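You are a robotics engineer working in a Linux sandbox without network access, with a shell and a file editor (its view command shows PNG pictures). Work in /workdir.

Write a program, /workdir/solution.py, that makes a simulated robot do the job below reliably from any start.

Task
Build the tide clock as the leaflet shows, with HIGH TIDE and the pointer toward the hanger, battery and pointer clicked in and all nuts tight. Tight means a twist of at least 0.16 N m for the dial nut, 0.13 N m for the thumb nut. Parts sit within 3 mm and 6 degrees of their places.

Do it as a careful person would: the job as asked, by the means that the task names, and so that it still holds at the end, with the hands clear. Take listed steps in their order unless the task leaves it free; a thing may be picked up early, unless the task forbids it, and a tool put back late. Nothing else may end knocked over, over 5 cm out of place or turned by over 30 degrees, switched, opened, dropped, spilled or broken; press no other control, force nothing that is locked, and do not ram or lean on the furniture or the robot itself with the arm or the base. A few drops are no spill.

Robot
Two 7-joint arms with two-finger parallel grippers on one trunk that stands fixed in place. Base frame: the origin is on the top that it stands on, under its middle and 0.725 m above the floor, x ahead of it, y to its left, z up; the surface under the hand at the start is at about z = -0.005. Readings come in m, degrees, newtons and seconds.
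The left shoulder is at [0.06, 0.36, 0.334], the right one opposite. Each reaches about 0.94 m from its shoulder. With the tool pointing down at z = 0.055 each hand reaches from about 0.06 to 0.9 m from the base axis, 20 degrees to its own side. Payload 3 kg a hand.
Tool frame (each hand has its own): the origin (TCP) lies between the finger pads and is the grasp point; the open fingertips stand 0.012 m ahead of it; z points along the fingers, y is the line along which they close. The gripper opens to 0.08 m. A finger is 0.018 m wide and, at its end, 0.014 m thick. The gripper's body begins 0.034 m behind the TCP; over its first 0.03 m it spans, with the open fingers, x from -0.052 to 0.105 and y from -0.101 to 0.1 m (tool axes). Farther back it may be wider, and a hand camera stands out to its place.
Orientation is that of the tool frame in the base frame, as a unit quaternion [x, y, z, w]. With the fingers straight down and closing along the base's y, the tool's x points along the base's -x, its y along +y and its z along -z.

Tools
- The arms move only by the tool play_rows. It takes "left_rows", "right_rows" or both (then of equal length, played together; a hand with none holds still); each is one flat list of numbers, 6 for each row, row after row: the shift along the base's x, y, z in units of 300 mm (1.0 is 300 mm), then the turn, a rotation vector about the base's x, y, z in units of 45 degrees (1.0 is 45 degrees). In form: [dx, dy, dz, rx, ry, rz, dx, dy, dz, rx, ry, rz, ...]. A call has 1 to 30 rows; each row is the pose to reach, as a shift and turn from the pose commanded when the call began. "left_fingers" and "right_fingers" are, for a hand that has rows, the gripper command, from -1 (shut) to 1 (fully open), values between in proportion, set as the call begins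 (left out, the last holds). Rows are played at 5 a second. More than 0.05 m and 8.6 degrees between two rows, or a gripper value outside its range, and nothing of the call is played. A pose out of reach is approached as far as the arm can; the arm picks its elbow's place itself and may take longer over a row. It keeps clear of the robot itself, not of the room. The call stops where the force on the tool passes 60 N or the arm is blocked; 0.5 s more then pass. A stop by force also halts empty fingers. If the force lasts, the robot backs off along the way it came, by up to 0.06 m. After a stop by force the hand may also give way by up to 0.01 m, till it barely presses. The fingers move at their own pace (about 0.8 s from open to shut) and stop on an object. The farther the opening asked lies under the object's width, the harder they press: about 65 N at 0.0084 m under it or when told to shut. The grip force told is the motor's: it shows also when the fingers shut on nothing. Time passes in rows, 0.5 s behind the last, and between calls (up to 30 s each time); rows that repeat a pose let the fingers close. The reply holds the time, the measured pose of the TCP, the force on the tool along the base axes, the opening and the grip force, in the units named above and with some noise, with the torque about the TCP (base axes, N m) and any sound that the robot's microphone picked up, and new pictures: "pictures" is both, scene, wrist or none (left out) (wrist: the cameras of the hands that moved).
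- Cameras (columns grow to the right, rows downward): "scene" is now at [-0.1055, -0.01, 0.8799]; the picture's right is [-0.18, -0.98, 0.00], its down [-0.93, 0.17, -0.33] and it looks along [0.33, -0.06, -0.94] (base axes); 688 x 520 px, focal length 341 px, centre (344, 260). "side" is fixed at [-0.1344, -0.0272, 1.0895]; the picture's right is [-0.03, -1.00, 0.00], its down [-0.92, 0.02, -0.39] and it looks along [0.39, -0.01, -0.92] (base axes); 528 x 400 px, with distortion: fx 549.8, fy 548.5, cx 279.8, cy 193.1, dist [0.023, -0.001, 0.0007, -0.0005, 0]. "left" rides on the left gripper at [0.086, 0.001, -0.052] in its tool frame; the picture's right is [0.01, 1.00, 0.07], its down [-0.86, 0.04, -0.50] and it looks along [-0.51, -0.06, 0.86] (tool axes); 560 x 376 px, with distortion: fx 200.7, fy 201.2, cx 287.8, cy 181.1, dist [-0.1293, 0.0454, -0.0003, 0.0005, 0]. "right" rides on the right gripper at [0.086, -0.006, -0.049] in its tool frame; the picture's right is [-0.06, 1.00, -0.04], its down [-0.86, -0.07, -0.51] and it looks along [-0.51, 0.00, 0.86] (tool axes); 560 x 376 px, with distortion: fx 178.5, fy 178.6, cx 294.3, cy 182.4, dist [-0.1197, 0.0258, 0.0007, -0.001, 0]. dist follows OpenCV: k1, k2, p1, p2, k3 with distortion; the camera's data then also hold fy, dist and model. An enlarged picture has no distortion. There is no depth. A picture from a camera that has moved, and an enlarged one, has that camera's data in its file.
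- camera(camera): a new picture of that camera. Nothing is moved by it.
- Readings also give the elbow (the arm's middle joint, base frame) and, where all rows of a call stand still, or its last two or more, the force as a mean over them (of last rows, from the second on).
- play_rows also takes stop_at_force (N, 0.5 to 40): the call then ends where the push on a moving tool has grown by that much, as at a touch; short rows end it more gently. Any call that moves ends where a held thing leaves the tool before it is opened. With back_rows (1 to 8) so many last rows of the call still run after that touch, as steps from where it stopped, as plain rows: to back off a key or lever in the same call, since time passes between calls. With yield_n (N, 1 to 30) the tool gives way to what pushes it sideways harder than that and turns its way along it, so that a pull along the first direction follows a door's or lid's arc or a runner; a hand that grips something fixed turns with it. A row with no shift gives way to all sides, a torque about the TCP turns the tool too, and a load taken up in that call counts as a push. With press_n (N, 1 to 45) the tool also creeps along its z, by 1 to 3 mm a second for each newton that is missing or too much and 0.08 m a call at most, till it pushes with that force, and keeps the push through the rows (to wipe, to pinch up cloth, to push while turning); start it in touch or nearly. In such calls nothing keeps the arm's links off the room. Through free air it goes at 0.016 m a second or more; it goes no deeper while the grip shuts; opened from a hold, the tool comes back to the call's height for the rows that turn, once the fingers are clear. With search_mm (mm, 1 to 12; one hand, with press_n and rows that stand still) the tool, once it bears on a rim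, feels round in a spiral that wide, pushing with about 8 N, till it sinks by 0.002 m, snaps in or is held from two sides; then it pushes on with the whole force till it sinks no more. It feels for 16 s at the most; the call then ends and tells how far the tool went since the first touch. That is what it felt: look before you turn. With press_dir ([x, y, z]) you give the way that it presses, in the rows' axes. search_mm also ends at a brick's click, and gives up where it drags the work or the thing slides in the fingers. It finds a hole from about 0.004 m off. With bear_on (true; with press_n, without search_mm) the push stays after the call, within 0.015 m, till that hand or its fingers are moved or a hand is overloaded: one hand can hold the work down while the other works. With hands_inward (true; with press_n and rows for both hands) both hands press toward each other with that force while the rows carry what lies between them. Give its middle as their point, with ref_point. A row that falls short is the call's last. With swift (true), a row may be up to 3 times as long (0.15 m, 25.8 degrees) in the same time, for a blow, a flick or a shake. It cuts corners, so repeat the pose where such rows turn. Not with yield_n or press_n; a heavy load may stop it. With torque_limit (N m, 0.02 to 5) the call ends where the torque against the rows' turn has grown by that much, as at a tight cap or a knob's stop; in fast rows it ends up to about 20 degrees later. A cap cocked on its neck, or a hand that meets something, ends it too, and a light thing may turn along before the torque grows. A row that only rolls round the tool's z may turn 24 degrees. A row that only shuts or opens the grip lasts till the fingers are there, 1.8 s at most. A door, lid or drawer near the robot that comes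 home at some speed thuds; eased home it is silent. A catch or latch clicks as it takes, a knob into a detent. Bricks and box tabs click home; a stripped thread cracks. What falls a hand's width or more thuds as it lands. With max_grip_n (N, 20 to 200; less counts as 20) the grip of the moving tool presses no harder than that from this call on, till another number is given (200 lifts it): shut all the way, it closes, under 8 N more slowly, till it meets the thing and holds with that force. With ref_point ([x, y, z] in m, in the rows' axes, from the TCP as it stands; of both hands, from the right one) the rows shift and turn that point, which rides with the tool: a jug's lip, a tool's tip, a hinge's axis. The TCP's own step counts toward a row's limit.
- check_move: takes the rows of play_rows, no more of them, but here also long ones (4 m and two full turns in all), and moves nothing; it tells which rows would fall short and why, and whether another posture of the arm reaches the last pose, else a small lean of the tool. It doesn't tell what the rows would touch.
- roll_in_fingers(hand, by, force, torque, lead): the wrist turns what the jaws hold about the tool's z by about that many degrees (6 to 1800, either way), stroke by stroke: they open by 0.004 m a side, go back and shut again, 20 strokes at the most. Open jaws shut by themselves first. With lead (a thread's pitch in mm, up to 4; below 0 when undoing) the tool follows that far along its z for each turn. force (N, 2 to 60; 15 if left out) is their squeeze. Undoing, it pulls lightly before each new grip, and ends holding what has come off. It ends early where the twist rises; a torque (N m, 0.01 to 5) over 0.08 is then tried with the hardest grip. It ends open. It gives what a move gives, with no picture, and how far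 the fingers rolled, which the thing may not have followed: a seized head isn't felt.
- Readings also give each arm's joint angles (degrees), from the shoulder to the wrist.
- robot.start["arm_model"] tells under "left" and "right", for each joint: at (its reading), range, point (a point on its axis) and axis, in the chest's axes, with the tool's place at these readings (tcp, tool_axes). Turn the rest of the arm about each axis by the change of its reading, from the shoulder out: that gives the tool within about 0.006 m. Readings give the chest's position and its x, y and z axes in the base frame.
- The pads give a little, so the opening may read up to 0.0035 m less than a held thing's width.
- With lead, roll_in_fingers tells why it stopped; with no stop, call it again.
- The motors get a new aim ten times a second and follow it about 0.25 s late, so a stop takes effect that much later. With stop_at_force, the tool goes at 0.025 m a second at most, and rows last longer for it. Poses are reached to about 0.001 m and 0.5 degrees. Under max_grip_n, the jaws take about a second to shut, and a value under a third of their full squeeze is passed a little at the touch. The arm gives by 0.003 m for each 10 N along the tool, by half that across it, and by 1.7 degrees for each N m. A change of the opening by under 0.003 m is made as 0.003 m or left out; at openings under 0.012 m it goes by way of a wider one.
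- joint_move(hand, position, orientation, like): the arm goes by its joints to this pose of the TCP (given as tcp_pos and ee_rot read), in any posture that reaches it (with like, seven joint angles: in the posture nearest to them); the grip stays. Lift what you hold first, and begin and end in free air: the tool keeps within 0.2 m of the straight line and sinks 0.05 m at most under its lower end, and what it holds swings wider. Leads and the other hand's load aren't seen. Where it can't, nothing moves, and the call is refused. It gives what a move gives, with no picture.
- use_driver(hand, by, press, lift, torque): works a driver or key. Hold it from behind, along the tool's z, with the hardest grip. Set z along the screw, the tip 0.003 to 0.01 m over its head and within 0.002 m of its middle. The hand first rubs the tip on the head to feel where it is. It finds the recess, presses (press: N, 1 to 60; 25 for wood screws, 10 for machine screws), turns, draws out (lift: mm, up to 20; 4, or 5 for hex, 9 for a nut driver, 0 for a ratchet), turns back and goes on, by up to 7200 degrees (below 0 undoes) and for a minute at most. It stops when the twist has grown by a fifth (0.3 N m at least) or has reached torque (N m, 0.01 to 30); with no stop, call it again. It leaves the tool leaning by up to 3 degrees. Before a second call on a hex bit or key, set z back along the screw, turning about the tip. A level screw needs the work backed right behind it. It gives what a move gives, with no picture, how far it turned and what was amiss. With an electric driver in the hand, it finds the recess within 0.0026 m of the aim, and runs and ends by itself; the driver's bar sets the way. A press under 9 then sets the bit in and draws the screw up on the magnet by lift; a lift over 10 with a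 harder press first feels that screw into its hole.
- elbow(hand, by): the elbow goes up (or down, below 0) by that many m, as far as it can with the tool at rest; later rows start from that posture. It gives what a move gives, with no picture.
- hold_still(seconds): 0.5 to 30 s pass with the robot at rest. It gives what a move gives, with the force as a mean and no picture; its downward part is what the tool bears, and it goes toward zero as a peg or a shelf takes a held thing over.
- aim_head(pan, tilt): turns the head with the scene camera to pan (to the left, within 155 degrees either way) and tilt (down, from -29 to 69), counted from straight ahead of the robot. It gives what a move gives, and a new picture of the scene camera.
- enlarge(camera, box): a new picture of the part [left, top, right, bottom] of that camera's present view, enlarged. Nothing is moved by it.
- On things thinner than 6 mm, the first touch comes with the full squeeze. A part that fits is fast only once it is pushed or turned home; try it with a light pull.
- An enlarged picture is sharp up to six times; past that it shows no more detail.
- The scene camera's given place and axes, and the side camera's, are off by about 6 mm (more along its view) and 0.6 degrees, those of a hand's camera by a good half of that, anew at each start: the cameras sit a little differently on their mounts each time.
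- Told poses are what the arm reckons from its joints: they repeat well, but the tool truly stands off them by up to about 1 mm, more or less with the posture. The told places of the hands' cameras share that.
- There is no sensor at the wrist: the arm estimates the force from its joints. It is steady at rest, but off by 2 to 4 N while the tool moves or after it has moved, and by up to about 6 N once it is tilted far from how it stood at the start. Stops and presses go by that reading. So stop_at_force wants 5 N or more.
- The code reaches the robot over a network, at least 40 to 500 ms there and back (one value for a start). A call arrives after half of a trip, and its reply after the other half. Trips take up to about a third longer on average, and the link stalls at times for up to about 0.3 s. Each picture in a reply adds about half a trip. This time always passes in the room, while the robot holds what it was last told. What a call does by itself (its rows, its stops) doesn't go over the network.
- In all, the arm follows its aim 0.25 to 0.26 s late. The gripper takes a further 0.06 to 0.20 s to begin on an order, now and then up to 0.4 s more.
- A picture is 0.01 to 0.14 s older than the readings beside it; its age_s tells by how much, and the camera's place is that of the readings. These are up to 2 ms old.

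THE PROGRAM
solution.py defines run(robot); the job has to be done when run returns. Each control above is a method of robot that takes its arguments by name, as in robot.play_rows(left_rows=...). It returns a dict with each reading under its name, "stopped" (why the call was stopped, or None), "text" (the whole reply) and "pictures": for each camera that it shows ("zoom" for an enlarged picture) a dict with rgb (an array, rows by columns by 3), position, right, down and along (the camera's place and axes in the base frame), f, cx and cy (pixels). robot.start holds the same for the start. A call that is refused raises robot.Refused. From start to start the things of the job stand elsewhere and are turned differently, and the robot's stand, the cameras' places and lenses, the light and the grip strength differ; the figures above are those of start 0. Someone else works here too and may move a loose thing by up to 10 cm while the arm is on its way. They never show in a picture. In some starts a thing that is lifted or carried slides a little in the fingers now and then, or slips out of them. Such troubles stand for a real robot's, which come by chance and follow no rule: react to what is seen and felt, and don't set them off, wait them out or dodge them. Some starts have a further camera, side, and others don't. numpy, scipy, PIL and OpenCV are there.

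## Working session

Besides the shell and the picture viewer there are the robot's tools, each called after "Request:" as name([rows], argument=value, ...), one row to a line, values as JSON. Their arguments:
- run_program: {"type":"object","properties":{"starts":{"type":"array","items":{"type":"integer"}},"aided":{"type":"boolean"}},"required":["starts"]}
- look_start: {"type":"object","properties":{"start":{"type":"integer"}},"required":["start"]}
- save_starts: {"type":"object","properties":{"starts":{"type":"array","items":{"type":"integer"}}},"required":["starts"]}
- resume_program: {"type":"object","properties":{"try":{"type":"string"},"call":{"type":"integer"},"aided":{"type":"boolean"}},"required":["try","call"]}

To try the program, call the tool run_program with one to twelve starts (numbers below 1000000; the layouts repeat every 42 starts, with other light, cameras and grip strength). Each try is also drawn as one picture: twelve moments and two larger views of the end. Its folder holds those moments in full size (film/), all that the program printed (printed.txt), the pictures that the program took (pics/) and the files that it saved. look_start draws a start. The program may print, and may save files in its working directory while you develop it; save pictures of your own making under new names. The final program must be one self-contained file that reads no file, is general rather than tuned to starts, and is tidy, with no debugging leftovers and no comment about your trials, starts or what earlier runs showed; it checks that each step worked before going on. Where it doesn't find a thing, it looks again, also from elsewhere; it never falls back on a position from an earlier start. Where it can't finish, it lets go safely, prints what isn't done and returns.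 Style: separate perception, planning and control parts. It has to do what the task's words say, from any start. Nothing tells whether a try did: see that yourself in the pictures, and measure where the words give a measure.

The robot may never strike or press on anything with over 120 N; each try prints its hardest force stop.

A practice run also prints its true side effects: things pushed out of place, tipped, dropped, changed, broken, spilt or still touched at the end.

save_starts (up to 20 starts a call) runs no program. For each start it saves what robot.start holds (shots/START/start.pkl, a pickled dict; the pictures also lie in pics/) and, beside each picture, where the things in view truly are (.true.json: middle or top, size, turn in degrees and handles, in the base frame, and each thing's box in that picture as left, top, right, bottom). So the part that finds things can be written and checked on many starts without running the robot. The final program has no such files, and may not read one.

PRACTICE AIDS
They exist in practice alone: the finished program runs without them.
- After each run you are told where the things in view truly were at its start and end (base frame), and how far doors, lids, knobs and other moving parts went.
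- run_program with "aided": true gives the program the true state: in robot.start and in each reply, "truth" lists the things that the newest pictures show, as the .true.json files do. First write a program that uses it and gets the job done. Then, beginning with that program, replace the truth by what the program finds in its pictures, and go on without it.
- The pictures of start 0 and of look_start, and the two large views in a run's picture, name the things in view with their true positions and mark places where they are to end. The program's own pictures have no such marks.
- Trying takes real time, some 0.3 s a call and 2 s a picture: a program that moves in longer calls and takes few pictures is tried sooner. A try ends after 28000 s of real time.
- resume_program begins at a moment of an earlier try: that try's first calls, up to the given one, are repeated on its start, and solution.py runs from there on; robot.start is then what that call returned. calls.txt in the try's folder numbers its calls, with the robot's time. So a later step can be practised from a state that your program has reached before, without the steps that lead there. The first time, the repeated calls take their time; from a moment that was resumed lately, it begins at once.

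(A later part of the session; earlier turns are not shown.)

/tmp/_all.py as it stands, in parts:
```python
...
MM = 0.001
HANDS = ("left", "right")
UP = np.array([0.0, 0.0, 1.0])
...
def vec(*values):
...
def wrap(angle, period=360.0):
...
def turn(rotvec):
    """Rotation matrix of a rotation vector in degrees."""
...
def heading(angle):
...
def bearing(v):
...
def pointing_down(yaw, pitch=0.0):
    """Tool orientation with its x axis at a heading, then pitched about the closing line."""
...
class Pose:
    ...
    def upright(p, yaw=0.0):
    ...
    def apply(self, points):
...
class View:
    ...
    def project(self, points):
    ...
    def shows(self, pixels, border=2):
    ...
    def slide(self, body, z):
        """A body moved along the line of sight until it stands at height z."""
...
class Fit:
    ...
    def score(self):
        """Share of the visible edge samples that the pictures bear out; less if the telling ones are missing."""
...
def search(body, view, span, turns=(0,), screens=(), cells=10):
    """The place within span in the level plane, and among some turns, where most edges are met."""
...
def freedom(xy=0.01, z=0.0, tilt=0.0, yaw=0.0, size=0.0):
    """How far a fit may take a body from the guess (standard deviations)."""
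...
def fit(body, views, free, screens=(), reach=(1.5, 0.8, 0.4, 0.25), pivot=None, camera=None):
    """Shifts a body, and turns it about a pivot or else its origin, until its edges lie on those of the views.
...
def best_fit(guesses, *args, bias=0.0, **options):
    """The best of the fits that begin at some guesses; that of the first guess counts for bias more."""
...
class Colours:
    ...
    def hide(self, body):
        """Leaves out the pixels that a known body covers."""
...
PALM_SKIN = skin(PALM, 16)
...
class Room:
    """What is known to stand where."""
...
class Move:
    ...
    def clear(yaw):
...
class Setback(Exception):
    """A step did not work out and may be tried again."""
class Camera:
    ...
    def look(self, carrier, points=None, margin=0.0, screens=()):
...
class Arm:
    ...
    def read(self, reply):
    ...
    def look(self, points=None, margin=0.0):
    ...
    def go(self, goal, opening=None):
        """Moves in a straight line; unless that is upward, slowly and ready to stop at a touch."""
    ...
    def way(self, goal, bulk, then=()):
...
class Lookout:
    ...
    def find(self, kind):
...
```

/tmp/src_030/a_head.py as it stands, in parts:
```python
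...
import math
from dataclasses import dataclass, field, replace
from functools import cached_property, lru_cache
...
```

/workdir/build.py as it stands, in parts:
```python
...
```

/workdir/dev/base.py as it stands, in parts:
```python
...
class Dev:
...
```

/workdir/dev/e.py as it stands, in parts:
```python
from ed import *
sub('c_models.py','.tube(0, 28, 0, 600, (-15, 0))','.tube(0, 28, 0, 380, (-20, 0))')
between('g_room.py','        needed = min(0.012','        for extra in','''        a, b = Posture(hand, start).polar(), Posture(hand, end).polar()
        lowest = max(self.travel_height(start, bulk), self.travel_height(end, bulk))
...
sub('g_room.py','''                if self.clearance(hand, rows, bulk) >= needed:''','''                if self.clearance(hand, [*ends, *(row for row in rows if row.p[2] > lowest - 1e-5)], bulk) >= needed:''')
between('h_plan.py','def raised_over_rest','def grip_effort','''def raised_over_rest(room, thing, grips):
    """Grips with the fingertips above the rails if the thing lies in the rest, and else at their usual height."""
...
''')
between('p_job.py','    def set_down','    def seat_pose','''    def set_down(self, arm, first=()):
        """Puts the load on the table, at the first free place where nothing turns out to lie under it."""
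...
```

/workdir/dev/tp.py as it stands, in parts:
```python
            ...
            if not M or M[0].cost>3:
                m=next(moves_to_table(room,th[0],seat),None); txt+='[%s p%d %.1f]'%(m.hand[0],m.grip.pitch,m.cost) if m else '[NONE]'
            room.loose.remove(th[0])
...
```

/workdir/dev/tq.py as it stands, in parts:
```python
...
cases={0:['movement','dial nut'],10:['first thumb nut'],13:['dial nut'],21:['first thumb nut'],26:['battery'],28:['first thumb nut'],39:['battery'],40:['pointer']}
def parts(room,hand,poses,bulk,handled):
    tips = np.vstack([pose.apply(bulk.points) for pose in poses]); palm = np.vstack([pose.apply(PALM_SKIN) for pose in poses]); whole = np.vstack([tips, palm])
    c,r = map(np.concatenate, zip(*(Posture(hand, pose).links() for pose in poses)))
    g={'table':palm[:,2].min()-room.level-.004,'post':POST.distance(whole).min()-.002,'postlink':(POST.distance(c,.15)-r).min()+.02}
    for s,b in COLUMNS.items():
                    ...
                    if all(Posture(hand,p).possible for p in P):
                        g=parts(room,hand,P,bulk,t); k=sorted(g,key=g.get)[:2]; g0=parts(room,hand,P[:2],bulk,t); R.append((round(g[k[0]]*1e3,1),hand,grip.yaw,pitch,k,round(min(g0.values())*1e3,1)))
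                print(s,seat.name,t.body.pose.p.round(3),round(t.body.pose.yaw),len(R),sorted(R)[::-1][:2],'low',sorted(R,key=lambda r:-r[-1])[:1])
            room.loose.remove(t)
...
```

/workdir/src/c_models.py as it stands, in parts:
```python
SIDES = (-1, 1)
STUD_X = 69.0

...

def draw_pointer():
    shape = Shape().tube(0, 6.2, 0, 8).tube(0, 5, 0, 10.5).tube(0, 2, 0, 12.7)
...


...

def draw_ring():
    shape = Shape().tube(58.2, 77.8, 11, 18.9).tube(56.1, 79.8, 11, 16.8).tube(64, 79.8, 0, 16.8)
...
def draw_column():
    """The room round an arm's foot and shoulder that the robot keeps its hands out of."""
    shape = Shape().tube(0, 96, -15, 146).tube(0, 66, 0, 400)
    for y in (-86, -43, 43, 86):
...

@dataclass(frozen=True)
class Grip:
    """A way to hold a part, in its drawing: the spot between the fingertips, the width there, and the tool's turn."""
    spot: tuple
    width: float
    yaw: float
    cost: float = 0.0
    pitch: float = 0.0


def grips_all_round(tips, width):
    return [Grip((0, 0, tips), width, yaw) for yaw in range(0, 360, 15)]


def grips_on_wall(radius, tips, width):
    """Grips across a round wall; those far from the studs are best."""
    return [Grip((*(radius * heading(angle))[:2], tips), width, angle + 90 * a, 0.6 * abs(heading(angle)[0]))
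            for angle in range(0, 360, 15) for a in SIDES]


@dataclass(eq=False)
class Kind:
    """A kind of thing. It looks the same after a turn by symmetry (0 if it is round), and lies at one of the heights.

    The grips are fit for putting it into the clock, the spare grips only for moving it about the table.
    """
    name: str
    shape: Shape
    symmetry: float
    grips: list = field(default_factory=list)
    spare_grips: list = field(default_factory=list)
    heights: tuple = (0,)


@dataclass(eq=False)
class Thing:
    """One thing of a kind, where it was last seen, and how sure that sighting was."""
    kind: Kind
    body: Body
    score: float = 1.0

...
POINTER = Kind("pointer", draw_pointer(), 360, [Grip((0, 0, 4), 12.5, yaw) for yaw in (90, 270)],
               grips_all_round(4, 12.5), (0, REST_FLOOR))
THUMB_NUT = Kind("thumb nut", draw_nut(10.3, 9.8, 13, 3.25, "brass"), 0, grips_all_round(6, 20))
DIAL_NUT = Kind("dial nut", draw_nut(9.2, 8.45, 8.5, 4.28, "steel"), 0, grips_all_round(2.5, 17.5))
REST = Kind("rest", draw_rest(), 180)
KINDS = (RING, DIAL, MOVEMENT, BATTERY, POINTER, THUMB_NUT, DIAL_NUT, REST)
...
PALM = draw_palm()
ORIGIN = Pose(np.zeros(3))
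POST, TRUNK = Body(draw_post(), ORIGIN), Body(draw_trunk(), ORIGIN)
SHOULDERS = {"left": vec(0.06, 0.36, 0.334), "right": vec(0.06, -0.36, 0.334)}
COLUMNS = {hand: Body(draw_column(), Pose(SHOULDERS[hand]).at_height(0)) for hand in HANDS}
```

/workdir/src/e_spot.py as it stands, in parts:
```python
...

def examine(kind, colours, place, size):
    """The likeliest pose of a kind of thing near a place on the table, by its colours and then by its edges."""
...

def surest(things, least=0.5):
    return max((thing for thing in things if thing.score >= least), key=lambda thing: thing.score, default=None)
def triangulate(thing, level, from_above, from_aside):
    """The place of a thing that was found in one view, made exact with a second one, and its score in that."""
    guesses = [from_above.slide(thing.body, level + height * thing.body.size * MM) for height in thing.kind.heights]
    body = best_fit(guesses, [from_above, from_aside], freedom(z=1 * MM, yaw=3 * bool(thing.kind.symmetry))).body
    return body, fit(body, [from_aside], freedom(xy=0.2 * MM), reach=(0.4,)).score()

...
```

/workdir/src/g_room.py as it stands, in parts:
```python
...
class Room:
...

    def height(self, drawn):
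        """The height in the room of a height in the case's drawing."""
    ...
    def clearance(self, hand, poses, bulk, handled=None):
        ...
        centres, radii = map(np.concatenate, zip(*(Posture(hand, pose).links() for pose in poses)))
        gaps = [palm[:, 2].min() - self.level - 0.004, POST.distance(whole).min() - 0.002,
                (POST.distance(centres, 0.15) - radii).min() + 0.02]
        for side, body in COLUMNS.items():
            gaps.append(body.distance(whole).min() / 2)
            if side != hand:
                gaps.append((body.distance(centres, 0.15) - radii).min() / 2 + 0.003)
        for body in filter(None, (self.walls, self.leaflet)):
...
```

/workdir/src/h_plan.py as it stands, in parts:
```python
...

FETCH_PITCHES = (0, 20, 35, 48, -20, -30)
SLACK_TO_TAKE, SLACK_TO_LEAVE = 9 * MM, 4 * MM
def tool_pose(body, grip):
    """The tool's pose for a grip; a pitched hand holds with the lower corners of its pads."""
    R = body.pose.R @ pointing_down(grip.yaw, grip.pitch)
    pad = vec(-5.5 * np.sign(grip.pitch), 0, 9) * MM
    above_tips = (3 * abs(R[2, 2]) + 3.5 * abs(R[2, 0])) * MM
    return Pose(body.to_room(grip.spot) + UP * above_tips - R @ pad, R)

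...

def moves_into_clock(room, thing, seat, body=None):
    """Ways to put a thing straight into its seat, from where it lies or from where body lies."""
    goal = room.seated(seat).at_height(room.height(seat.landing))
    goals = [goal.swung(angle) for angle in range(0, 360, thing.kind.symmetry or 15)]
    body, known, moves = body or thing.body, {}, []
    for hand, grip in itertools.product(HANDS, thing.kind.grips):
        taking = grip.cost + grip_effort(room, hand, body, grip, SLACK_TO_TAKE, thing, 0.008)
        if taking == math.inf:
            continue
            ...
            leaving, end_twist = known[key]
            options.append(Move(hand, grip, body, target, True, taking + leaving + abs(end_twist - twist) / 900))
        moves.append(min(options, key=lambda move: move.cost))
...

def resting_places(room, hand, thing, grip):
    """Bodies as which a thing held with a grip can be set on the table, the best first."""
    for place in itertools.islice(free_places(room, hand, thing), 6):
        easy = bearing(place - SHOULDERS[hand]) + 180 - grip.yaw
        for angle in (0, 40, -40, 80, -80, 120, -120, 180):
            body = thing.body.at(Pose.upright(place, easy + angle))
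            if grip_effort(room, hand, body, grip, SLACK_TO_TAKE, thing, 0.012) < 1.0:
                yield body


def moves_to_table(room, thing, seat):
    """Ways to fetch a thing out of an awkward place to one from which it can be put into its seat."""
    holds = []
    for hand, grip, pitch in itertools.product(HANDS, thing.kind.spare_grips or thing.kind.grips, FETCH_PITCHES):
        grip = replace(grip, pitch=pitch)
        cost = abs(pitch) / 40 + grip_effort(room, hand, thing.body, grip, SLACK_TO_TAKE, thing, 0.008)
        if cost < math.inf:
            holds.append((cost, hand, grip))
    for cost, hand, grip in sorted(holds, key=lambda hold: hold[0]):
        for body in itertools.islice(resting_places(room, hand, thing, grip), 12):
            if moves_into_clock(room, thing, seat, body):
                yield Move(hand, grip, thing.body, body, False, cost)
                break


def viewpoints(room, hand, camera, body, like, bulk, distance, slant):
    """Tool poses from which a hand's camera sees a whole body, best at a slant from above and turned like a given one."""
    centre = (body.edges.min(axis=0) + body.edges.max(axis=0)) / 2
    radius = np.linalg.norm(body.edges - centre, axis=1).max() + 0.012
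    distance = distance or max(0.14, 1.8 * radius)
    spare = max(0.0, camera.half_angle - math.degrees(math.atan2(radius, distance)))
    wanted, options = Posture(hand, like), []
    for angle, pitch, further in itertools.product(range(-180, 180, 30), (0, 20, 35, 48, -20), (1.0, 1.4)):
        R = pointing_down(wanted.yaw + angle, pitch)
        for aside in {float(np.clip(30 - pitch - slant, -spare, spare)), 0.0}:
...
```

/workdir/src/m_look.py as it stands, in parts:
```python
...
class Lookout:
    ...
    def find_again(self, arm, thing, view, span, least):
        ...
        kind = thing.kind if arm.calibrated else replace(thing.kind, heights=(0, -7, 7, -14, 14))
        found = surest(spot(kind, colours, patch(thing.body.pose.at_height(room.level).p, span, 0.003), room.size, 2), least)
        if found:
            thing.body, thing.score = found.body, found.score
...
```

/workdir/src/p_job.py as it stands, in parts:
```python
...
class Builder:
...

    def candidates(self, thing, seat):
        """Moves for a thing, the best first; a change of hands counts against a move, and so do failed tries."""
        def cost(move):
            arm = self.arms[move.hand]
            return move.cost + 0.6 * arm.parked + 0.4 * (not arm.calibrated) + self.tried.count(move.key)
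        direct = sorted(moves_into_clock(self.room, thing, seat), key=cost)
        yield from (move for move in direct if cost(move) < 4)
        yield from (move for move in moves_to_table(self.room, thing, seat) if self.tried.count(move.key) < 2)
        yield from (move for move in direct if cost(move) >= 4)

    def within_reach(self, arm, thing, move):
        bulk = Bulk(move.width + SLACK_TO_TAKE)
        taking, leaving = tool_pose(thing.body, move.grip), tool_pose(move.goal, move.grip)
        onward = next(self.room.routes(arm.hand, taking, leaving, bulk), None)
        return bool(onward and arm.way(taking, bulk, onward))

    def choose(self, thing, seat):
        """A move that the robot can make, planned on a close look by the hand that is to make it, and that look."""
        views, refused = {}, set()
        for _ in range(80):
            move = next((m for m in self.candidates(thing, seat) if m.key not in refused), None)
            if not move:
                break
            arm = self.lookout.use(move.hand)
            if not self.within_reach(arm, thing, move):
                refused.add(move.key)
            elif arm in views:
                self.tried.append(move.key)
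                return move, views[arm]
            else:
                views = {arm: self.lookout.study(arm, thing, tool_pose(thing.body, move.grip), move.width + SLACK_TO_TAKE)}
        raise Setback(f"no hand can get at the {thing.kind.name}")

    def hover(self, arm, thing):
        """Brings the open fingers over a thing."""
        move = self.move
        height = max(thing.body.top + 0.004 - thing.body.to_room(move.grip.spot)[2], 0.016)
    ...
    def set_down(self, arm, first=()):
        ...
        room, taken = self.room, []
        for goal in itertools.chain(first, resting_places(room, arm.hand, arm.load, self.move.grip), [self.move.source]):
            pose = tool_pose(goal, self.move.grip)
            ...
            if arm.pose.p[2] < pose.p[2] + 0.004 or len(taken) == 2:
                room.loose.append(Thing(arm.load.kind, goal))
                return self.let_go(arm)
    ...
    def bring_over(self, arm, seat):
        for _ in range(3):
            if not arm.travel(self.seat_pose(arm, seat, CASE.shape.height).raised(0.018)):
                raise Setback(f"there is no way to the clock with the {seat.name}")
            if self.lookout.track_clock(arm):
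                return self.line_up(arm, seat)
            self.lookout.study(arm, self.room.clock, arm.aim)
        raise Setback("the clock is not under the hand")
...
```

```bash
cd /workdir && python - <<'E'
import sys; sys.path.insert(0,'dev')
from ed import *
between('c_models.py','def draw_pointer():','def draw_ring():','''def draw_blade(lie):
    """The edges of the pointer, with its drawing placed at a pose."""
    outline = [(-3, -18, 3, -18, 4)]
    for a in SIDES:
        outline += [(a * 3, 8, a * 3, 35.7, 10), (a * 3, 35.7, 0, 52, 6), (a * 2.7, -7, a * 4, -18, 4)]
    shape = Shape().rod(lie.apply(UP), lie.apply(6 * UP), 6.5, 8).ball(6.5, lie.apply(6.9 * UP)[2], 32)
    for (x, y, to_x, to_y, count), z in itertools.product(outline, (0.1, 1.7)):
        shape.line(lie.apply((x, y, z)), lie.apply((to_x, to_y, z)), count)
    return (shape.paint("dark", around(3.5, 5, 6)).paint("not dark", around(14, 5, 16))
            .paint("dark", lie.apply(lattice(0, (-14, 14, 22, 30, 38), 1)))
            .paint("not dark", lattice((-7, 7), (20, 30, 40), 1) + lie.p * (1, 0, 0.4), lie.apply(lattice(0, (-26, -34), 1))))


def draw_pointer():
    shape = draw_blade(ORIGIN).circle(6.5, 0.2, 24).tube(0, 6.2, 0, 8).tube(0, 5, 0, 10.5).tube(0, 2, 0, 12.7)
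    return shape.box((-2.7, -17.7, 0.2), (2.7, 36, 1.5)).box((-0.3, 36, 0.2), (0.3, 50, 1.5))


def draw_tipped_pointer(side):
    """The pointer as it lies on its tip and the side of its hub, with its cap toward +x or -x."""
    shape = draw_blade(Pose(vec(-6.9 * side, 0, 6.3), turn((-6.5, 0, 0)) @ turn((0, 90 * side, 0))))
    shape.hoop(6.5, (-6.7 * side, 0, 6.3), 24).barrel(6.5, -6.7 * side, 3 * side, 6.3)
    return shape.box((-6.7 * side, -17.7, 3), (-5.4 * side, 36, 5))


''')
between('c_models.py','@dataclass(frozen=True)\nclass Grip','@dataclass(eq=False)\nclass Seat','''@dataclass(frozen=True)
class Grip:
    """A way to hold a part, in its drawing: the spot between the fingertips, the width there, and the tool's turn.

    A part that lies on its side is turned by righting about its y axis before it is let go, and so falls on its feet.
    """
    spot: tuple
    width: float
    yaw: float
    cost: float = 0.0
    pitch: float = 0.0
    righting: float = 0.0


def grips_all_round(tips, width):
    return [Grip((0, 0, tips), width, yaw) for yaw in range(0, 360, 15)]


def grips_on_wall(radius, tips, width):
    """Grips across a round wall; those far from the studs are best."""
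    return [Grip((*(radius * heading(angle))[:2], tips), width, angle + 90 * a, 0.6 * abs(heading(angle)[0]))
            for angle in range(0, 360, 15) for a in SIDES]


@dataclass(eq=False)
class Kind:
    """A kind of thing. It looks the same after a turn by symmetry (0 if it is round), and lies at one of the heights.

    The grips are fit for putting it into the clock, the spare grips only for moving it about the table.
    The tipped kinds are the other ways in which it may come to lie after a fall.
    """
    name: str
    shape: Shape
    symmetry: float
    grips: list = field(default_factory=list)
    spare_grips: list = field(default_factory=list)
    heights: tuple = (0,)
    tipped: list = field(default_factory=list)


def tipped_kind(name, shape, symmetry, foot, width, side=1):
    """A part on its side with its foot at x = -side * foot, and the grip that stands it up."""
    grip = Grip((side * (17.3 - foot), 0, 1.5), width, 90 - 90 * side, pitch=-10, righting=-60 * side)
    return Kind(name, shape, symmetry, spare_grips=[grip])


def nut_kind(name, drawing, tips, width):
    tipped = tipped_kind(name, draw_tipped_nut(*drawing), 180, drawing[2] / 2 + 2, width)
    return Kind(name, draw_nut(*drawing), 0, grips_all_round(tips, width), tipped=[tipped])


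@dataclass(eq=False)
class Thing:
    """One thing of a kind, where it was last seen, and how sure that sighting was."""
    kind: Kind
    body: Body
    score: float = 1.0

    @property
    def lie(self):
        """The kind that tells how the thing looks and is held, the way it lies now."""
        return next((kind for kind in self.kind.tipped if kind.shape is self.body.shape), self.kind)


''')
sub('c_models.py','''               grips_all_round(4, 12.5), (0, REST_FLOOR))
THUMB_NUT = Kind("thumb nut", draw_nut(10.3, 9.8, 13, 3.25, "brass"), 0, grips_all_round(6, 20))
DIAL_NUT = Kind("dial nut", draw_nut(9.2, 8.45, 8.5, 4.28, "steel"), 0, grips_all_round(2.5, 17.5))
''','''               grips_all_round(4, 12.5), (0, REST_FLOOR),
               [tipped_kind("pointer", draw_tipped_pointer(side), 360, 6.9, 12.5, side) for side in SIDES])
THUMB_NUT = nut_kind("thumb nut", (10.3, 9.8, 13, 3.25, "brass"), 6, 20)
DIAL_NUT = nut_kind("dial nut", (9.2, 8.45, 8.5, 4.28, "steel"), 2.5, 17.5)
''')
sub('c_models.py','ORIGIN = Pose(np.zeros(3))\n','')
sub('c_models.py','SIDES = (-1, 1)\n','ORIGIN = Pose(np.zeros(3))\nSIDES = (-1, 1)\n')
sub('c_models.py','shape = Shape().tube(0, 96, -15, 146).tube(0, 66, 0, 400)','shape = Shape().tube(0, 97, -15, 95).tube(0, 81, 0, 146).tube(0, 66, 0, 400)')
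between('e_spot.py','def examine(','def surest(','''def confirm(kind, colours, rough, turns):
    """A sighting of a thing, made exact by its edges, from a rough guess at its body."""
    view = colours.view
    body = search(rough, view, 4 * MM, turns, colours.screens, cells=6)
    found = fit(body, [view], freedom(yaw=5 * (len(turns) > 1)), colours.screens, reach=(1.5, 0.8, 0.5))
    agreement = colours.match(body.shape.paints, found.body.pose.p[None], found.body.pose.yaw, body.size)[0]
    return Thing(kind, found.body, agreement * math.sqrt(found.score()))


def guesses(lie, colours, place, size):
    """Bodies near a place that agree with the colours, each with the turns that its edges still have to choose among."""
    shape, places = lie.shape, patch(place, 9.6 * MM, 1.6 * MM)
    yaws, turns = np.arange(0, max(lie.symmetry, 1), 3), range(-6, 7, 3)
    if len(shape.paints) == 2:
        yaws, turns = yaws[:1], yaws[::3]
    scores = np.array([colours.match(shape.paints, places, yaw, size) for yaw in yaws])
    top = scores.max()
    while scores.max() >= 0.75 * top:
        best_yaw = yaws[scores.max(axis=1).argmax()]
        aside = wrap(yaws - best_yaw, lie.symmetry or 360)
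        turned, placed = np.nonzero((scores >= 0.97 * scores.max()) & (np.abs(aside) < 20)[:, None])
        scores[np.abs(aside) < 70] = -1
        rough = Body(shape, Pose.upright(places[placed].mean(axis=0), best_yaw + aside[turned].mean()), size)
        for height in lie.heights:
            yield colours.view.slide(rough, place[2] + height * size * MM), turns


def examine(kind, colours, place, size):
    """The likeliest sighting of a kind of thing near a place on the table, standing or else tipped."""
    things = []
    for lie in (kind, *kind.tipped):
        things += [confirm(kind, colours, *guess) for guess in guesses(lie, colours, place, size)]
    return surest(things, 0)


def spot(kind, colours, places, size, count=3):
    """Sightings of a kind of thing among some places on the table."""
    places = places[colours.view.shows(colours.view.project(places))]
    return [examine(kind, colours, place, size) for place in colours.peaks(kind.shape, places, size, count)]


''')
sub('e_spot.py','''    guesses = [from_above.slide(thing.body, level + height * thing.body.size * MM) for height in thing.kind.heights]
    body = best_fit(guesses, [from_above, from_aside], freedom(z=1 * MM, yaw=3 * bool(thing.kind.symmetry))).body
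''','''    bodies = [from_above.slide(thing.body, level + height * thing.body.size * MM) for height in thing.lie.heights]
    body = best_fit(bodies, [from_above, from_aside], freedom(z=1 * MM, yaw=3 * bool(thing.lie.symmetry))).body
''')
sub('m_look.py','''        found = surest(spot(kind, colours, patch(thing.body.pose.at_height(room.level).p, span, 0.003), room.size, 2), least)
''','''        seen = spot(kind, colours, patch(thing.body.pose.at_height(room.level).p, span, 0.003), room.size, 2)
        if thing is room.clock:
            seen.append(confirm(kind, colours, thing.body, (-3, 0, 3)))
        found = surest(seen, least)
''')
# planner
sub('h_plan.py','FETCH_PITCHES = (0, 20, 35, 48, -20, -30)','FETCH_PITCHES = (0, 20, 35, 48, 51, 54, -10, -21, -30)')
sub('h_plan.py','''    R = body.pose.R @ pointing_down(grip.yaw, grip.pitch)
''','''    R = pointing_down(grip.yaw, grip.pitch)
''')
sub('h_plan.py','return Pose(body.to_room(grip.spot) + UP * above_tips - R @ pad, R)','return body.pose @ Pose(vec(*grip.spot) * body.size * MM + UP * above_tips - R @ pad, R)')
sub('h_plan.py','''    for hand, grip in itertools.product(HANDS, thing.kind.grips):
        taking = grip.cost + grip_effort(room, hand, body, grip, SLACK_TO_TAKE, thing, 0.008)
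''','''    cramp = {hand: stroke_effort(room, hand, seat) if seat.kind in (DIAL_NUT, THUMB_NUT) else 0.0 for hand in HANDS}
    for hand, grip in itertools.product(HANDS, replace(thing, body=body).lie.grips):
        taking = grip.cost + cramp[hand] + grip_effort(room, hand, body, grip, SLACK_TO_TAKE, thing, 0.008)
''')
between('h_plan.py','def resting_places(','def viewpoints(','''def resting_places(room, hand, thing, grip):
    """Bodies as which a thing held with a grip can be set on the table, the best first."""
    for place in itertools.islice(free_places(room, hand, thing), 6):
        easy = bearing(place - SHOULDERS[hand]) + 180 - grip.yaw
        for angle in (0, 40, -40, 80, -80, 120, -120, 180):
            body = thing.body.at(Pose.upright(place, easy + angle))
            if grip.righting:
                body = body.swung(grip.righting, axis=body.pose.R[:, 1])
                body = body.shifted(UP * (room.level - body.edges[:, 2].min()))
            if grip_effort(room, hand, body, grip, SLACK_TO_TAKE, thing, 0.012) < 1.0:
                yield body


def settled(room, kind, body):
    """The body of a thing once it has been let go on the table."""
    return Body(kind.shape, Pose.upright(body.pose.p, body.pose.yaw).at_height(room.level), body.size)


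def moves_to_table(room, thing, seat):
    """Ways to fetch a thing out of an awkward place or position to one from which it can be put into its seat."""
    holds = []
    for hand, plain in itertools.product(HANDS, thing.lie.spare_grips or thing.lie.grips):
        for grip in [plain] if plain.righting else [replace(plain, pitch=pitch) for pitch in FETCH_PITCHES]:
            cost = abs(grip.pitch) / 40 + grip_effort(room, hand, thing.body, grip, SLACK_TO_TAKE, thing, 0.008)
            if cost < math.inf:
                holds.append((cost, hand, grip))
    for cost, hand, grip in sorted(holds, key=lambda hold: hold[0]):
        for body in itertools.islice(resting_places(room, hand, thing, grip), 12):
            if grip.righting or moves_into_clock(room, thing, seat, body):
                yield Move(hand, grip, thing.body, body, False, cost)
                break


''')
open('src/h_plan.py','a').write('''def stroke_effort(room, hand, seat):
    """How awkward it is for a hand to screw down a nut: 0 if it has room for long strokes."""
    grip = seat.kind.grips[0]
    low, high = stroke_range(room, hand, tool_pose(room.seated(seat), grip).p, grip.width * room.size * MM + SLACK_TO_TAKE)
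    return max(0.0, 150 - (high - low)) / 30 if high - low >= 60 else math.inf


''')
sub('g_room.py','''        gaps = [palm[:, 2].min() - self.level - 0.004, POST.distance(whole).min() - 0.002,
                (POST.distance(centres, 0.15) - radii).min() + 0.02]
''','''        gaps = [6 * (palm[:, 2].min() - self.level - 0.0022), POST.distance(whole).min() / 2 + 0.002,
                (POST.distance(centres, 0.15) - radii).min() / 2 + 0.015]
''')
sub('g_room.py','(body.distance(centres, 0.15) - radii).min() / 2 + 0.003)','(body.distance(centres, 0.15) - radii).min() / 2 + 0.004)')
between('p_job.py','        views, refused = {}, set()','        raise Setback(f"no hand can get','''        views = {}
        for _ in range(4):
            moves = itertools.islice(self.candidates(thing, seat), 60)
            move = next((move for move in moves if self.within_reach(self.lookout.use(move.hand), thing, move)), None)
            if not move:
                break
            arm = self.arms[move.hand]
            if arm in views:
                self.tried.append(move.key)
                return move, views[arm]
            views = {arm: self.lookout.study(arm, thing, tool_pose(thing.body, move.grip), move.width + SLACK_TO_TAKE)}
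''')
sub('p_job.py','room.loose.append(Thing(arm.load.kind, goal))','room.loose.append(Thing(arm.load.kind, settled(room, arm.load.kind, goal)))')
E
tail -c 700 src/h_plan.py; cd dev; python tp.py 0 10 13 21 26 28 39 40 29 7 32 37
```

```text
  def clear(yaw):
        pose = Pose(point, pointing_down(yaw))
        return Posture(hand, pose).possible and room.clearance(hand, [pose], Bulk(opening), room.clock) > 0.002

    runs = [list(run) for free, run in itertools.groupby(yaws, clear) if free]
    run = max(runs, key=len, default=[middle])
    return run[0], run[-1]


def stroke_effort(room, hand, seat):
    """How awkward it is for a hand to screw down a nut: 0 if it has room for long strokes."""
    grip = seat.kind.grips[0]
    low, high = stroke_range(room, hand, tool_pose(room.seated(seat), grip).p, grip.width * room.size * MM + SLACK_TO_TAKE)
    return max(0.0, 150 - (high - low)) / 30 if high - low >= 60 else math.inf


0 mo:-[l p54 1.4] ba:-[r p0 0.0] di:l1.1 nut:-[NONE] po:l0.1 ri:l1.2 fi:l1.4 se:-[r p48 1.2] 4s
10 mo:r0.1 ba:r1.1 di:r0.1 nut:r1.5 po:-[l p0 0.0] ri:l0.7 fi:-[r p54 3.0] se:l0.3 4s
13 mo:l0.1 ba:r1.4 di:r0.1 nut:-[r p51 2.0] po:l0.1 ri:l0.8 fi:r0.0 se:l0.0 3s
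21 mo:-[l p48 1.2] ba:r1.6 di:r0.1 nut:r0.0 po:l0.1 ri:l0.9 fi:-[NONE] se:l0.0 3s
26 mo:l0.8 ba:-[NONE] di:r0.0 nut:r0.0 po:r0.9 ri:l1.0 fi:l0.0 se:r0.0 2s
28 mo:-[l p-30 1.3] ba:-[l p-21 0.5] di:r0.1 nut:l0.0 po:r0.1 ri:l0.8 fi:-[r p54 1.4] se:l0.0 4s
39 mo:r1.9 ba:-[l p54 2.7] di:r0.2 nut:l0.0 po:r0.1 ri:l0.8 fi:-[l p-10 0.2] se:l0.2 3s
40 mo:l0.2 ba:r1.2 di:l0.0 nut:l0.0 po:-[l p54 1.6] ri:r1.1 fi:r0.0 se:l0.0 3s
29 mo:r0.1 ba:-[r p0 0.0] di:r1.2 nut:l1.3 po:-[l p-21 1.1] ri:r1.0 fi:l0.4 se:r1.8(112,97) 3s
7 mo:r0.0 ba:r1.0 di:l0.1 nut:r0.0 po:l0.2 ri:l0.7 fi:l0.0 se:r0.0 2s
32 mo:r0.2 ba:l1.1 di:l0.0 nut:-[r p48 1.2] po:r1.0 ri:r0.8 fi:-[r p35 0.9] se:l0.0 3s
37 mo:r0.1 ba:r1.1 di:l0.2 nut:-[r p51 1.3] po:-[r p35 0.9] ri:r0.8 fi:l1.1 se:-[r p48 1.2] 4s
```

```bash
cd /workdir/dev && python - <<'E'
s=open('tq.py').read()
s=s.replace(s[s.index("cases={"):s.index("\ndef parts")],"cases={0:['dial nut'],21:['first thumb nut'],26:['battery'],10:['first thumb nut']}")
s=s.replace("g={'table':palm[:,2].min()-room.level-.004,'post':POST.distance(whole).min()-.002,'postlink':(POST.distance(c,.15)-r).min()+.02}","g={'table':6*(palm[:,2].min()-room.level-.0022),'post':POST.distance(whole).min()/2+.002,'postlink':(POST.distance(c,.15)-r).min()/2+.015}")
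s=s.replace("round(g[k[0]]*1e3,1)","round(float(g[k[0]])*1e3,1)").replace("round(min(g0.values())*1e3,1)","round(float(min(g0.values()))*1e3,1)").replace("[::-1][:2]","[::-1][:4]")
open('tq.py','w').write(s)
E
python tq.py; python - <<'E'
from lib import *
D=pickle.load(open('/workdir/runs/032_start10/probe.pkl','rb'))
for n in ('0nut','10th'):
  print([(d[2],d[3],int(d[7]),round(COLUMNS['right'].distance(Pose(d[5],d[6]).apply(PALM_SKIN)).min()*1e3)) for d in D if d[0]==n and d[1]=='right' and d[4]==0 and 47<d[3]<57])
E
```

```text
0 dial nut [ 0.129 -0.449 -0.005] 0 87 [(1.9, 'right', 135, 54, ['colright', 'table'], 1.9), (1.8, 'right', 120, 54, ['colright', 'table'], 1.8), (-1.0, 'right', 135, 51, ['colright', 'table'], -1.0), (-1.1, 'right', 120, 51, ['colright', 'table'], -1.1)] low [(1.9, 'right', 135, 54, ['colright', 'table'], 1.9)]
21 first thumb nut [ 0.079 -0.002 -0.007] -143 383 [(-0.9, 'right', 330, 54, ['post', 'table'], -0.9), (-0.9, 'left', 330, 54, ['post', 'table'], -0.9), (-1.0, 'right', 315, 54, ['post', 'table'], -1.0), (-1.0, 'left', 315, 54, ['post', 'table'], -1.0)] low [(-3.0, 'left', 135, -30, ['post', 'table'], -0.0)]
26 battery [ 0.126  0.008 -0.003] -21 61 [(0.7, 'right', 270, 20, ['ring', 'post'], 0.7), (-0.3, 'right', 90, -21, ['ring', 'post'], -0.3), (-0.3, 'left', 90, -21, ['ring', 'post'], -0.3), (-1.0, 'right', 270, 35, ['ring', 'post'], -1.0)] low [(0.7, 'right', 270, 20, ['ring', 'post'], 0.7)]
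10 first thumb nut [ 0.173 -0.359 -0.004] 89 166 [(2.7, 'right', 90, 54, ['colright', 'case'], 2.7), (2.7, 'left', 90, 54, ['colright', 'case'], 2.7), (1.0, 'right', 105, 54, ['colright', 'case'], 1.0), (1.0, 'left', 105, 54, ['colright', 'case'], 1.0)] low [(2.7, 'left', 90, 54, ['colright', 'case'], 2.7)]
[(75, 48, 0, -15), (90, 48, 0, -14), (105, 48, 0, -14), (120, 48, 0, -8), (135, 48, 0, -8), (150, 48, 0, -14), (165, 48, 0, -14), (180, 48, 0, -14), (75, 56, 1, -9), (90, 56, 1, -1), (105, 56, 1, 3), (120, 56, 1, 9), (135, 56, 1, 9), (150, 56, 1, 3), (165, 56, 1, 0), (180, 56, 0, -8)]
[(120, 48, 0, -28), (135, 48, 0, -12), (150, 48, 0, -14), (165, 48, 0, -11), (180, 48, 0, -7), (195, 48, 0, -11), (210, 48, 0, -14), (225, 48, 0, -12), (240, 48, 0, -26), (120, 56, 0, -21), (135, 56, 0, -1), (150, 56, 1, 1), (165, 56, 1, 6), (180, 56, 1, 10), (195, 56, 1, 6), (210, 56, 1, 1), (225, 56, 0, -1), (240, 56, 0, -19)]
```

```bash
cd /workdir && sed -i 's|POST.distance(whole).min() / 2 + 0.002|POST.distance(whole).min() / 2 + 0.0035|' src/g_room.py && cd dev && python - <<'E'
from tp import *
room=mkroom(0)
for seat in SEATS[:3]:
    room.loose.remove([t for t in room.loose if t.kind is seat.kind][0]); room.build_in(seat,room.seated(seat))
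seat=SEATS[3]; t=[t for t in room.loose if t.kind is seat.kind][0]
grip=replace(t.kind.grips[9],pitch=54); print(grip,grip_effort(room,'right',t.body,grip,SLACK_TO_TAKE,t,.008),room.size)
for place in itertools.islice(free_places(room,'right',t),6):
    easy = bearing(place - SHOULDERS['right']) + 180 - grip.yaw
    print(place,[round(grip_effort(room,'right',t.body.at(Pose.upright(place,easy+a)),grip,SLACK_TO_TAKE,t,.012),2) for a in (0,40,-40,80,-80,120,-120,180)])
E
```

```text
Grip(spot=(0, 0, 2.5), width=17.5, yaw=135, cost=0.0, pitch=54, righting=0.0) 1.8072560049259414 0.9255127449064713
[ 0.3855  0.0576 -0.005 ] [inf, inf, inf, np.float64(1.33), inf, np.float64(1.91), inf, inf]
[ 0.326   0.0648 -0.005 ] [np.float64(2.18), np.float64(1.04), inf, inf, inf, inf, inf, inf]
[ 0.3465 -0.0989 -0.005 ] [inf, inf, inf, inf, inf, inf, inf, inf]
[ 0.4126  0.1148 -0.005 ] [inf, inf, inf, np.float64(1.13), inf, np.float64(1.7), inf, inf]
[ 0.353  0.122 -0.005] [inf, np.float64(1.96), inf, np.float64(1.78), inf, np.float64(1.49), inf, np.float64(1.37)]
[ 0.2712  0.1117 -0.005 ] [np.float64(1.41), np.float64(1.04), np.float64(1.04), np.float64(1.46), np.float64(1.97), inf, inf, inf]
```

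```bash
cd /workdir && python - <<'E'
import sys; sys.path.insert(0,'dev')
from ed import *
sub('g_room.py','''        gaps = [6 * (palm[:, 2].min() - self.level - 0.0022), POST.distance(whole).min() / 2 + 0.0035,
                (POST.distance(centres, 0.15) - radii).min() / 2 + 0.015]
''','''        if palm[:, 2].min() < self.level + 2.5 * MM:
            return 0.0
        gaps = [POST.distance(whole).min() / 2 + 0.0035, (POST.distance(centres, 0.15) - radii).min() / 2 + 0.015]
''')
sub('g_room.py','''    def height(self, drawn):''','''    def supposing(self, thing, body):
        """The room as it would be with a loose thing lying as another body, or with None, without it."""
        room = copy(self)
        room.loose = [other for other in self.loose if other is not thing] + ([Thing(thing.kind, body)] if body else [])
        return room

    def height(self, drawn):''')
sub('a_head.py','from dataclasses','from copy import copy\nfrom dataclasses')
between('h_plan.py','@dataclass\nclass Move','    @property\n    def width','''@dataclass
class Move:
    """A thing is to be taken with a grip to a goal, which is in the clock or else on the table."""
    hand: str
    grip: Grip
    thing: Thing
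    goal: Body
    into_clock: bool
    cost: float

    @property
    def key(self):
        return self.hand, self.grip, self.into_clock

''')
sub('h_plan.py','''def moves_into_clock(room, thing, seat, body=None):
    """Ways to put a thing straight into its seat, from where it lies or from where body lies."""
''','''def moves_into_clock(room, thing, seat):
    """Ways to put a thing straight into its seat."""
''')
sub('h_plan.py','body, known, moves = body or thing.body, {}, []','body, known, moves = thing.body, {}, []')
sub('h_plan.py','replace(thing, body=body).lie.grips','thing.lie.grips')
sub('h_plan.py','Move(hand, grip, body, target, True','Move(hand, grip, thing, target, True')
between('h_plan.py','def resting_places(','def viewpoints(','''def resting_places(room, hand, thing, grip):
    """Bodies as which a thing held with a grip can be set on the table, the best first."""
    awkward = []
    for place in itertools.islice(free_places(room, hand, thing), 12):
        easy = bearing(place - SHOULDERS[hand]) + 180 - grip.yaw
        for angle in (0, 40, -40, 80, -80, 120, -120, 180):
            body = thing.body.at(Pose.upright(place, easy + angle))
            if grip.righting:
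                body = body.swung(grip.righting, axis=body.pose.R[:, 1])
                body = body.shifted(UP * (room.level - body.edges[:, 2].min()))
            cost = grip_effort(room, hand, body, grip, SLACK_TO_TAKE, thing, 0.012)
            if cost < 1.0:
                yield body
            elif cost < 2.5:
                awkward.append(body)
    yield from awkward


def settled(room, kind, body):
    """The body of a thing once it has been let go on the table."""
    return Body(kind.shape, Pose.upright(body.pose.p, body.pose.yaw).at_height(room.level), body.size)


def moves_to_table(room, thing, serves):
    """Ways to set a thing down, on its feet, at some place that serves a purpose, as judged on the room it leaves."""
    holds = []
    for hand, plain in itertools.product(HANDS, thing.lie.spare_grips or thing.lie.grips):
        for grip in [plain] if plain.righting else [replace(plain, pitch=pitch) for pitch in FETCH_PITCHES]:
            cost = abs(grip.pitch) / 40 + grip_effort(room, hand, thing.body, grip, SLACK_TO_TAKE, thing, 0.008)
            if cost < math.inf:
                holds.append((cost, hand, grip))
    for cost, hand, grip in sorted(holds, key=lambda hold: hold[0]):
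        for body in itertools.islice(resting_places(room, hand, thing, grip), 12):
            if grip.righting or serves(room.supposing(thing, settled(room, thing.kind, body))):
                yield Move(hand, grip, thing, body, False, cost)
                break


def moves_to_fetch(room, thing, seat):
    """Ways to fetch a thing out of an awkward place to one from which it can be put into its seat."""
    return moves_to_table(room, thing, lambda after: moves_into_clock(after, after.loose[-1], seat))


def moves_to_make_room(room, thing, seat):
    """Ways to take aside another loose thing that keeps the hands from this one."""
    def serves(after):
        return moves_into_clock(after, thing, seat) or any(moves_to_fetch(after, thing, seat))

    for other in room.loose:
        if other is not thing and other.body.distance(thing.body.edges, 0.2).min() < 0.15 and serves(room.supposing(other, None)):
            yield from moves_to_table(room, other, serves)


''')
between('p_job.py','    def candidates(','    def hover(','''    def candidates(self, thing, seat):
        """Moves for a thing, the best first; a change of hands counts against a move, and so do failed tries."""
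        def cost(move):
            arm = self.arms[move.hand]
            return move.cost + 0.6 * arm.parked + 0.4 * (not arm.calibrated) + self.tried.count(move.key)

        def untired(moves):
            return itertools.islice((move for move in moves if self.tried.count(move.key) < 3), 30)

        direct = sorted(moves_into_clock(self.room, thing, seat), key=cost)
        yield from (move for move in direct if cost(move) < 4)
        yield from untired(moves_to_fetch(self.room, thing, seat))
        yield from (move for move in direct if cost(move) >= 4)
        yield from untired(moves_to_make_room(self.room, thing, seat))

    def within_reach(self, move):
        arm, bulk = self.lookout.use(move.hand), Bulk(move.width + SLACK_TO_TAKE)
        taking, leaving = tool_pose(move.thing.body, move.grip), tool_pose(move.goal, move.grip)
        onward = next(self.room.routes(arm.hand, taking, leaving, bulk), None)
        return bool(onward and arm.way(taking, bulk, onward))

    def choose(self, thing, seat):
        """A move that the robot can make, planned on a close look by the hand that is to make it, and that look."""
        studied = view = None
        for _ in range(4):
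            move = next(filter(self.within_reach, self.candidates(thing, seat)), None)
            if not move:
                break
            if studied == (move.hand, move.thing):
                self.tried.append(move.key)
                return move, view
            studied, like = (move.hand, move.thing), tool_pose(move.thing.body, move.grip)
            view = self.lookout.study(self.arms[move.hand], move.thing, like, move.width + SLACK_TO_TAKE)
        raise Setback(f"no hand can get at the {thing.kind.name}")

''')
sub('p_job.py','[self.move.source]','[self.move.thing.body]')
sub('p_job.py','''        for _ in range(3):
            thing = self.lookout.find(seat.kind)
            self.move, view = self.choose(thing, seat)
            arm = self.arms[self.move.hand]
            self.take(arm, thing, view)
''','''        for _ in range(4):
            self.move, view = self.choose(self.lookout.find(seat.kind), seat)
            arm = self.arms[self.move.hand]
            self.take(arm, self.move.thing, view)
''')
sub('/workdir/dev/tp.py',"m=next(moves_to_table(room,th[0],seat),None); txt+='[%s p%d %.1f]'%(m.hand[0],m.grip.pitch,m.cost)","m=next(itertools.chain(moves_to_fetch(room,th[0],seat),moves_to_make_room(room,th[0],seat)),None); txt+='[%s p%d %.1f%s]'%(m.hand[0],m.grip.pitch,m.cost,'' if m.thing is th[0] else m.thing.kind.name)")
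E
cd dev; python tp.py 0 10 13 21 26 28 39 40
```

```text
0 mo:-[l p54 1.4] ba:-[r p0 0.0] di:l1.1 nut:-[r p54 3.2] po:l0.1 ri:l1.2 fi:l1.1 se:-[r p48 1.2] 4s
10 mo:r0.1 ba:r1.1 di:r0.1 nut:r1.5 po:-[l p0 0.0] ri:l0.7 fi:-[r p54 3.0] se:l0.3 4s
13 mo:l0.1 ba:r1.4 di:r0.1 nut:-[r p54 1.4] po:l0.1 ri:l0.8 fi:r0.0 se:l0.0 3s
21 mo:-[l p48 1.2] ba:r1.6 di:r0.1 nut:r0.0 po:l0.1 ri:l0.9 fi:-[l p54 3.2] se:l0.0 4s
26 mo:l0.8 ba:-[l p0 0.0ring] di:r0.0 nut:r0.0 po:r0.9 ri:l1.0 fi:l0.0 se:r0.0 4s
28 mo:-[l p-30 0.9] ba:-[l p-21 0.5] di:r0.1 nut:l0.0 po:r0.1 ri:l0.8 fi:-[r p54 1.4] se:l0.0 4s
39 mo:r1.9 ba:-[l p54 2.7] di:r0.2 nut:l0.0 po:r0.1 ri:l0.8 fi:-[l p-10 0.2] se:l0.2 3s
40 mo:l0.2 ba:r1.2 di:l0.0 nut:l0.0 po:-[l p54 1.4] ri:r1.1 fi:r0.0 se:l0.0 3s
```

```bash
cd /workdir && cat > dev/x_fetch.py <<'E'
TRIES_PER_STEP=2
def _main(robot):
    B=Builder(robot); room=B.room
    if not B.attempt(B.begin): return
    def fetch(seat):
        for _ in range(3):
            thing=B.lookout.find(seat.kind)
            m=next(B.candidates(thing,seat),None)
            if m and m.into_clock: room.loose.remove(thing); gone.append(thing); return
            B.move,view=B.choose(thing,seat); arm=B.arms[B.move.hand]
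            if B.move.into_clock: continue
            B.take(arm,B.move.thing,view); B.set_down(arm,[B.move.goal]); print('fetched',B.move.thing.kind.name,B.move.grip.pitch)
            B.lookout.study(arm,room.loose[-1],arm.aim)
    gone=[]; Room.things=property(lambda s:[*filter(None,[s.clock]),*s.loose,*[t for t in gone if t.kind is THUMB_NUT or 1]])
    _g=Lookout.gather
    def gather(s,pictures):
        for c in pictures:
            for t in gone: c.hide(t.body)
        _g(s,pictures)
    Lookout.gather=gather
    def seated(s,seat): return Body(seat.kind.shape,Pose.upright(s.clock.body.to_room(seat.place),s.clock.body.pose.yaw),s.size)
    Room.seated=seated
    Lookout.missing=lambda s,kind:(2 if kind is THUMB_NUT else 1)-sum(t.kind is kind for t in room.loose+gone)
    for seat in SEATS:
        if not B.attempt(lambda:fetch(seat)):
            print('FAILED',seat.name)
            if seat.kind is DIAL_NUT:
                arm=B.lookout.use('right'); disc=Body(SEARCH_DISC,Pose(vec(.14,-.44,room.level)),.5)
                for slant,a in ((0,0),(35,60),(35,-60),(35,150)):
                    L(B.lookout.hover_over(arm,disc,arm.aim.nudged(vec(0,0,0,0,0,a)),None,None,slant)); arm.look(disc.edges,0.005)
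        B.tried.clear()
def run(robot):
    import sys; sys.path.insert(0,'/workdir/dev')
    import hooks
    hooks.go(globals(),robot,_main)
E
python build.py dev/x_fetch.py
```

```text
(no output)
```

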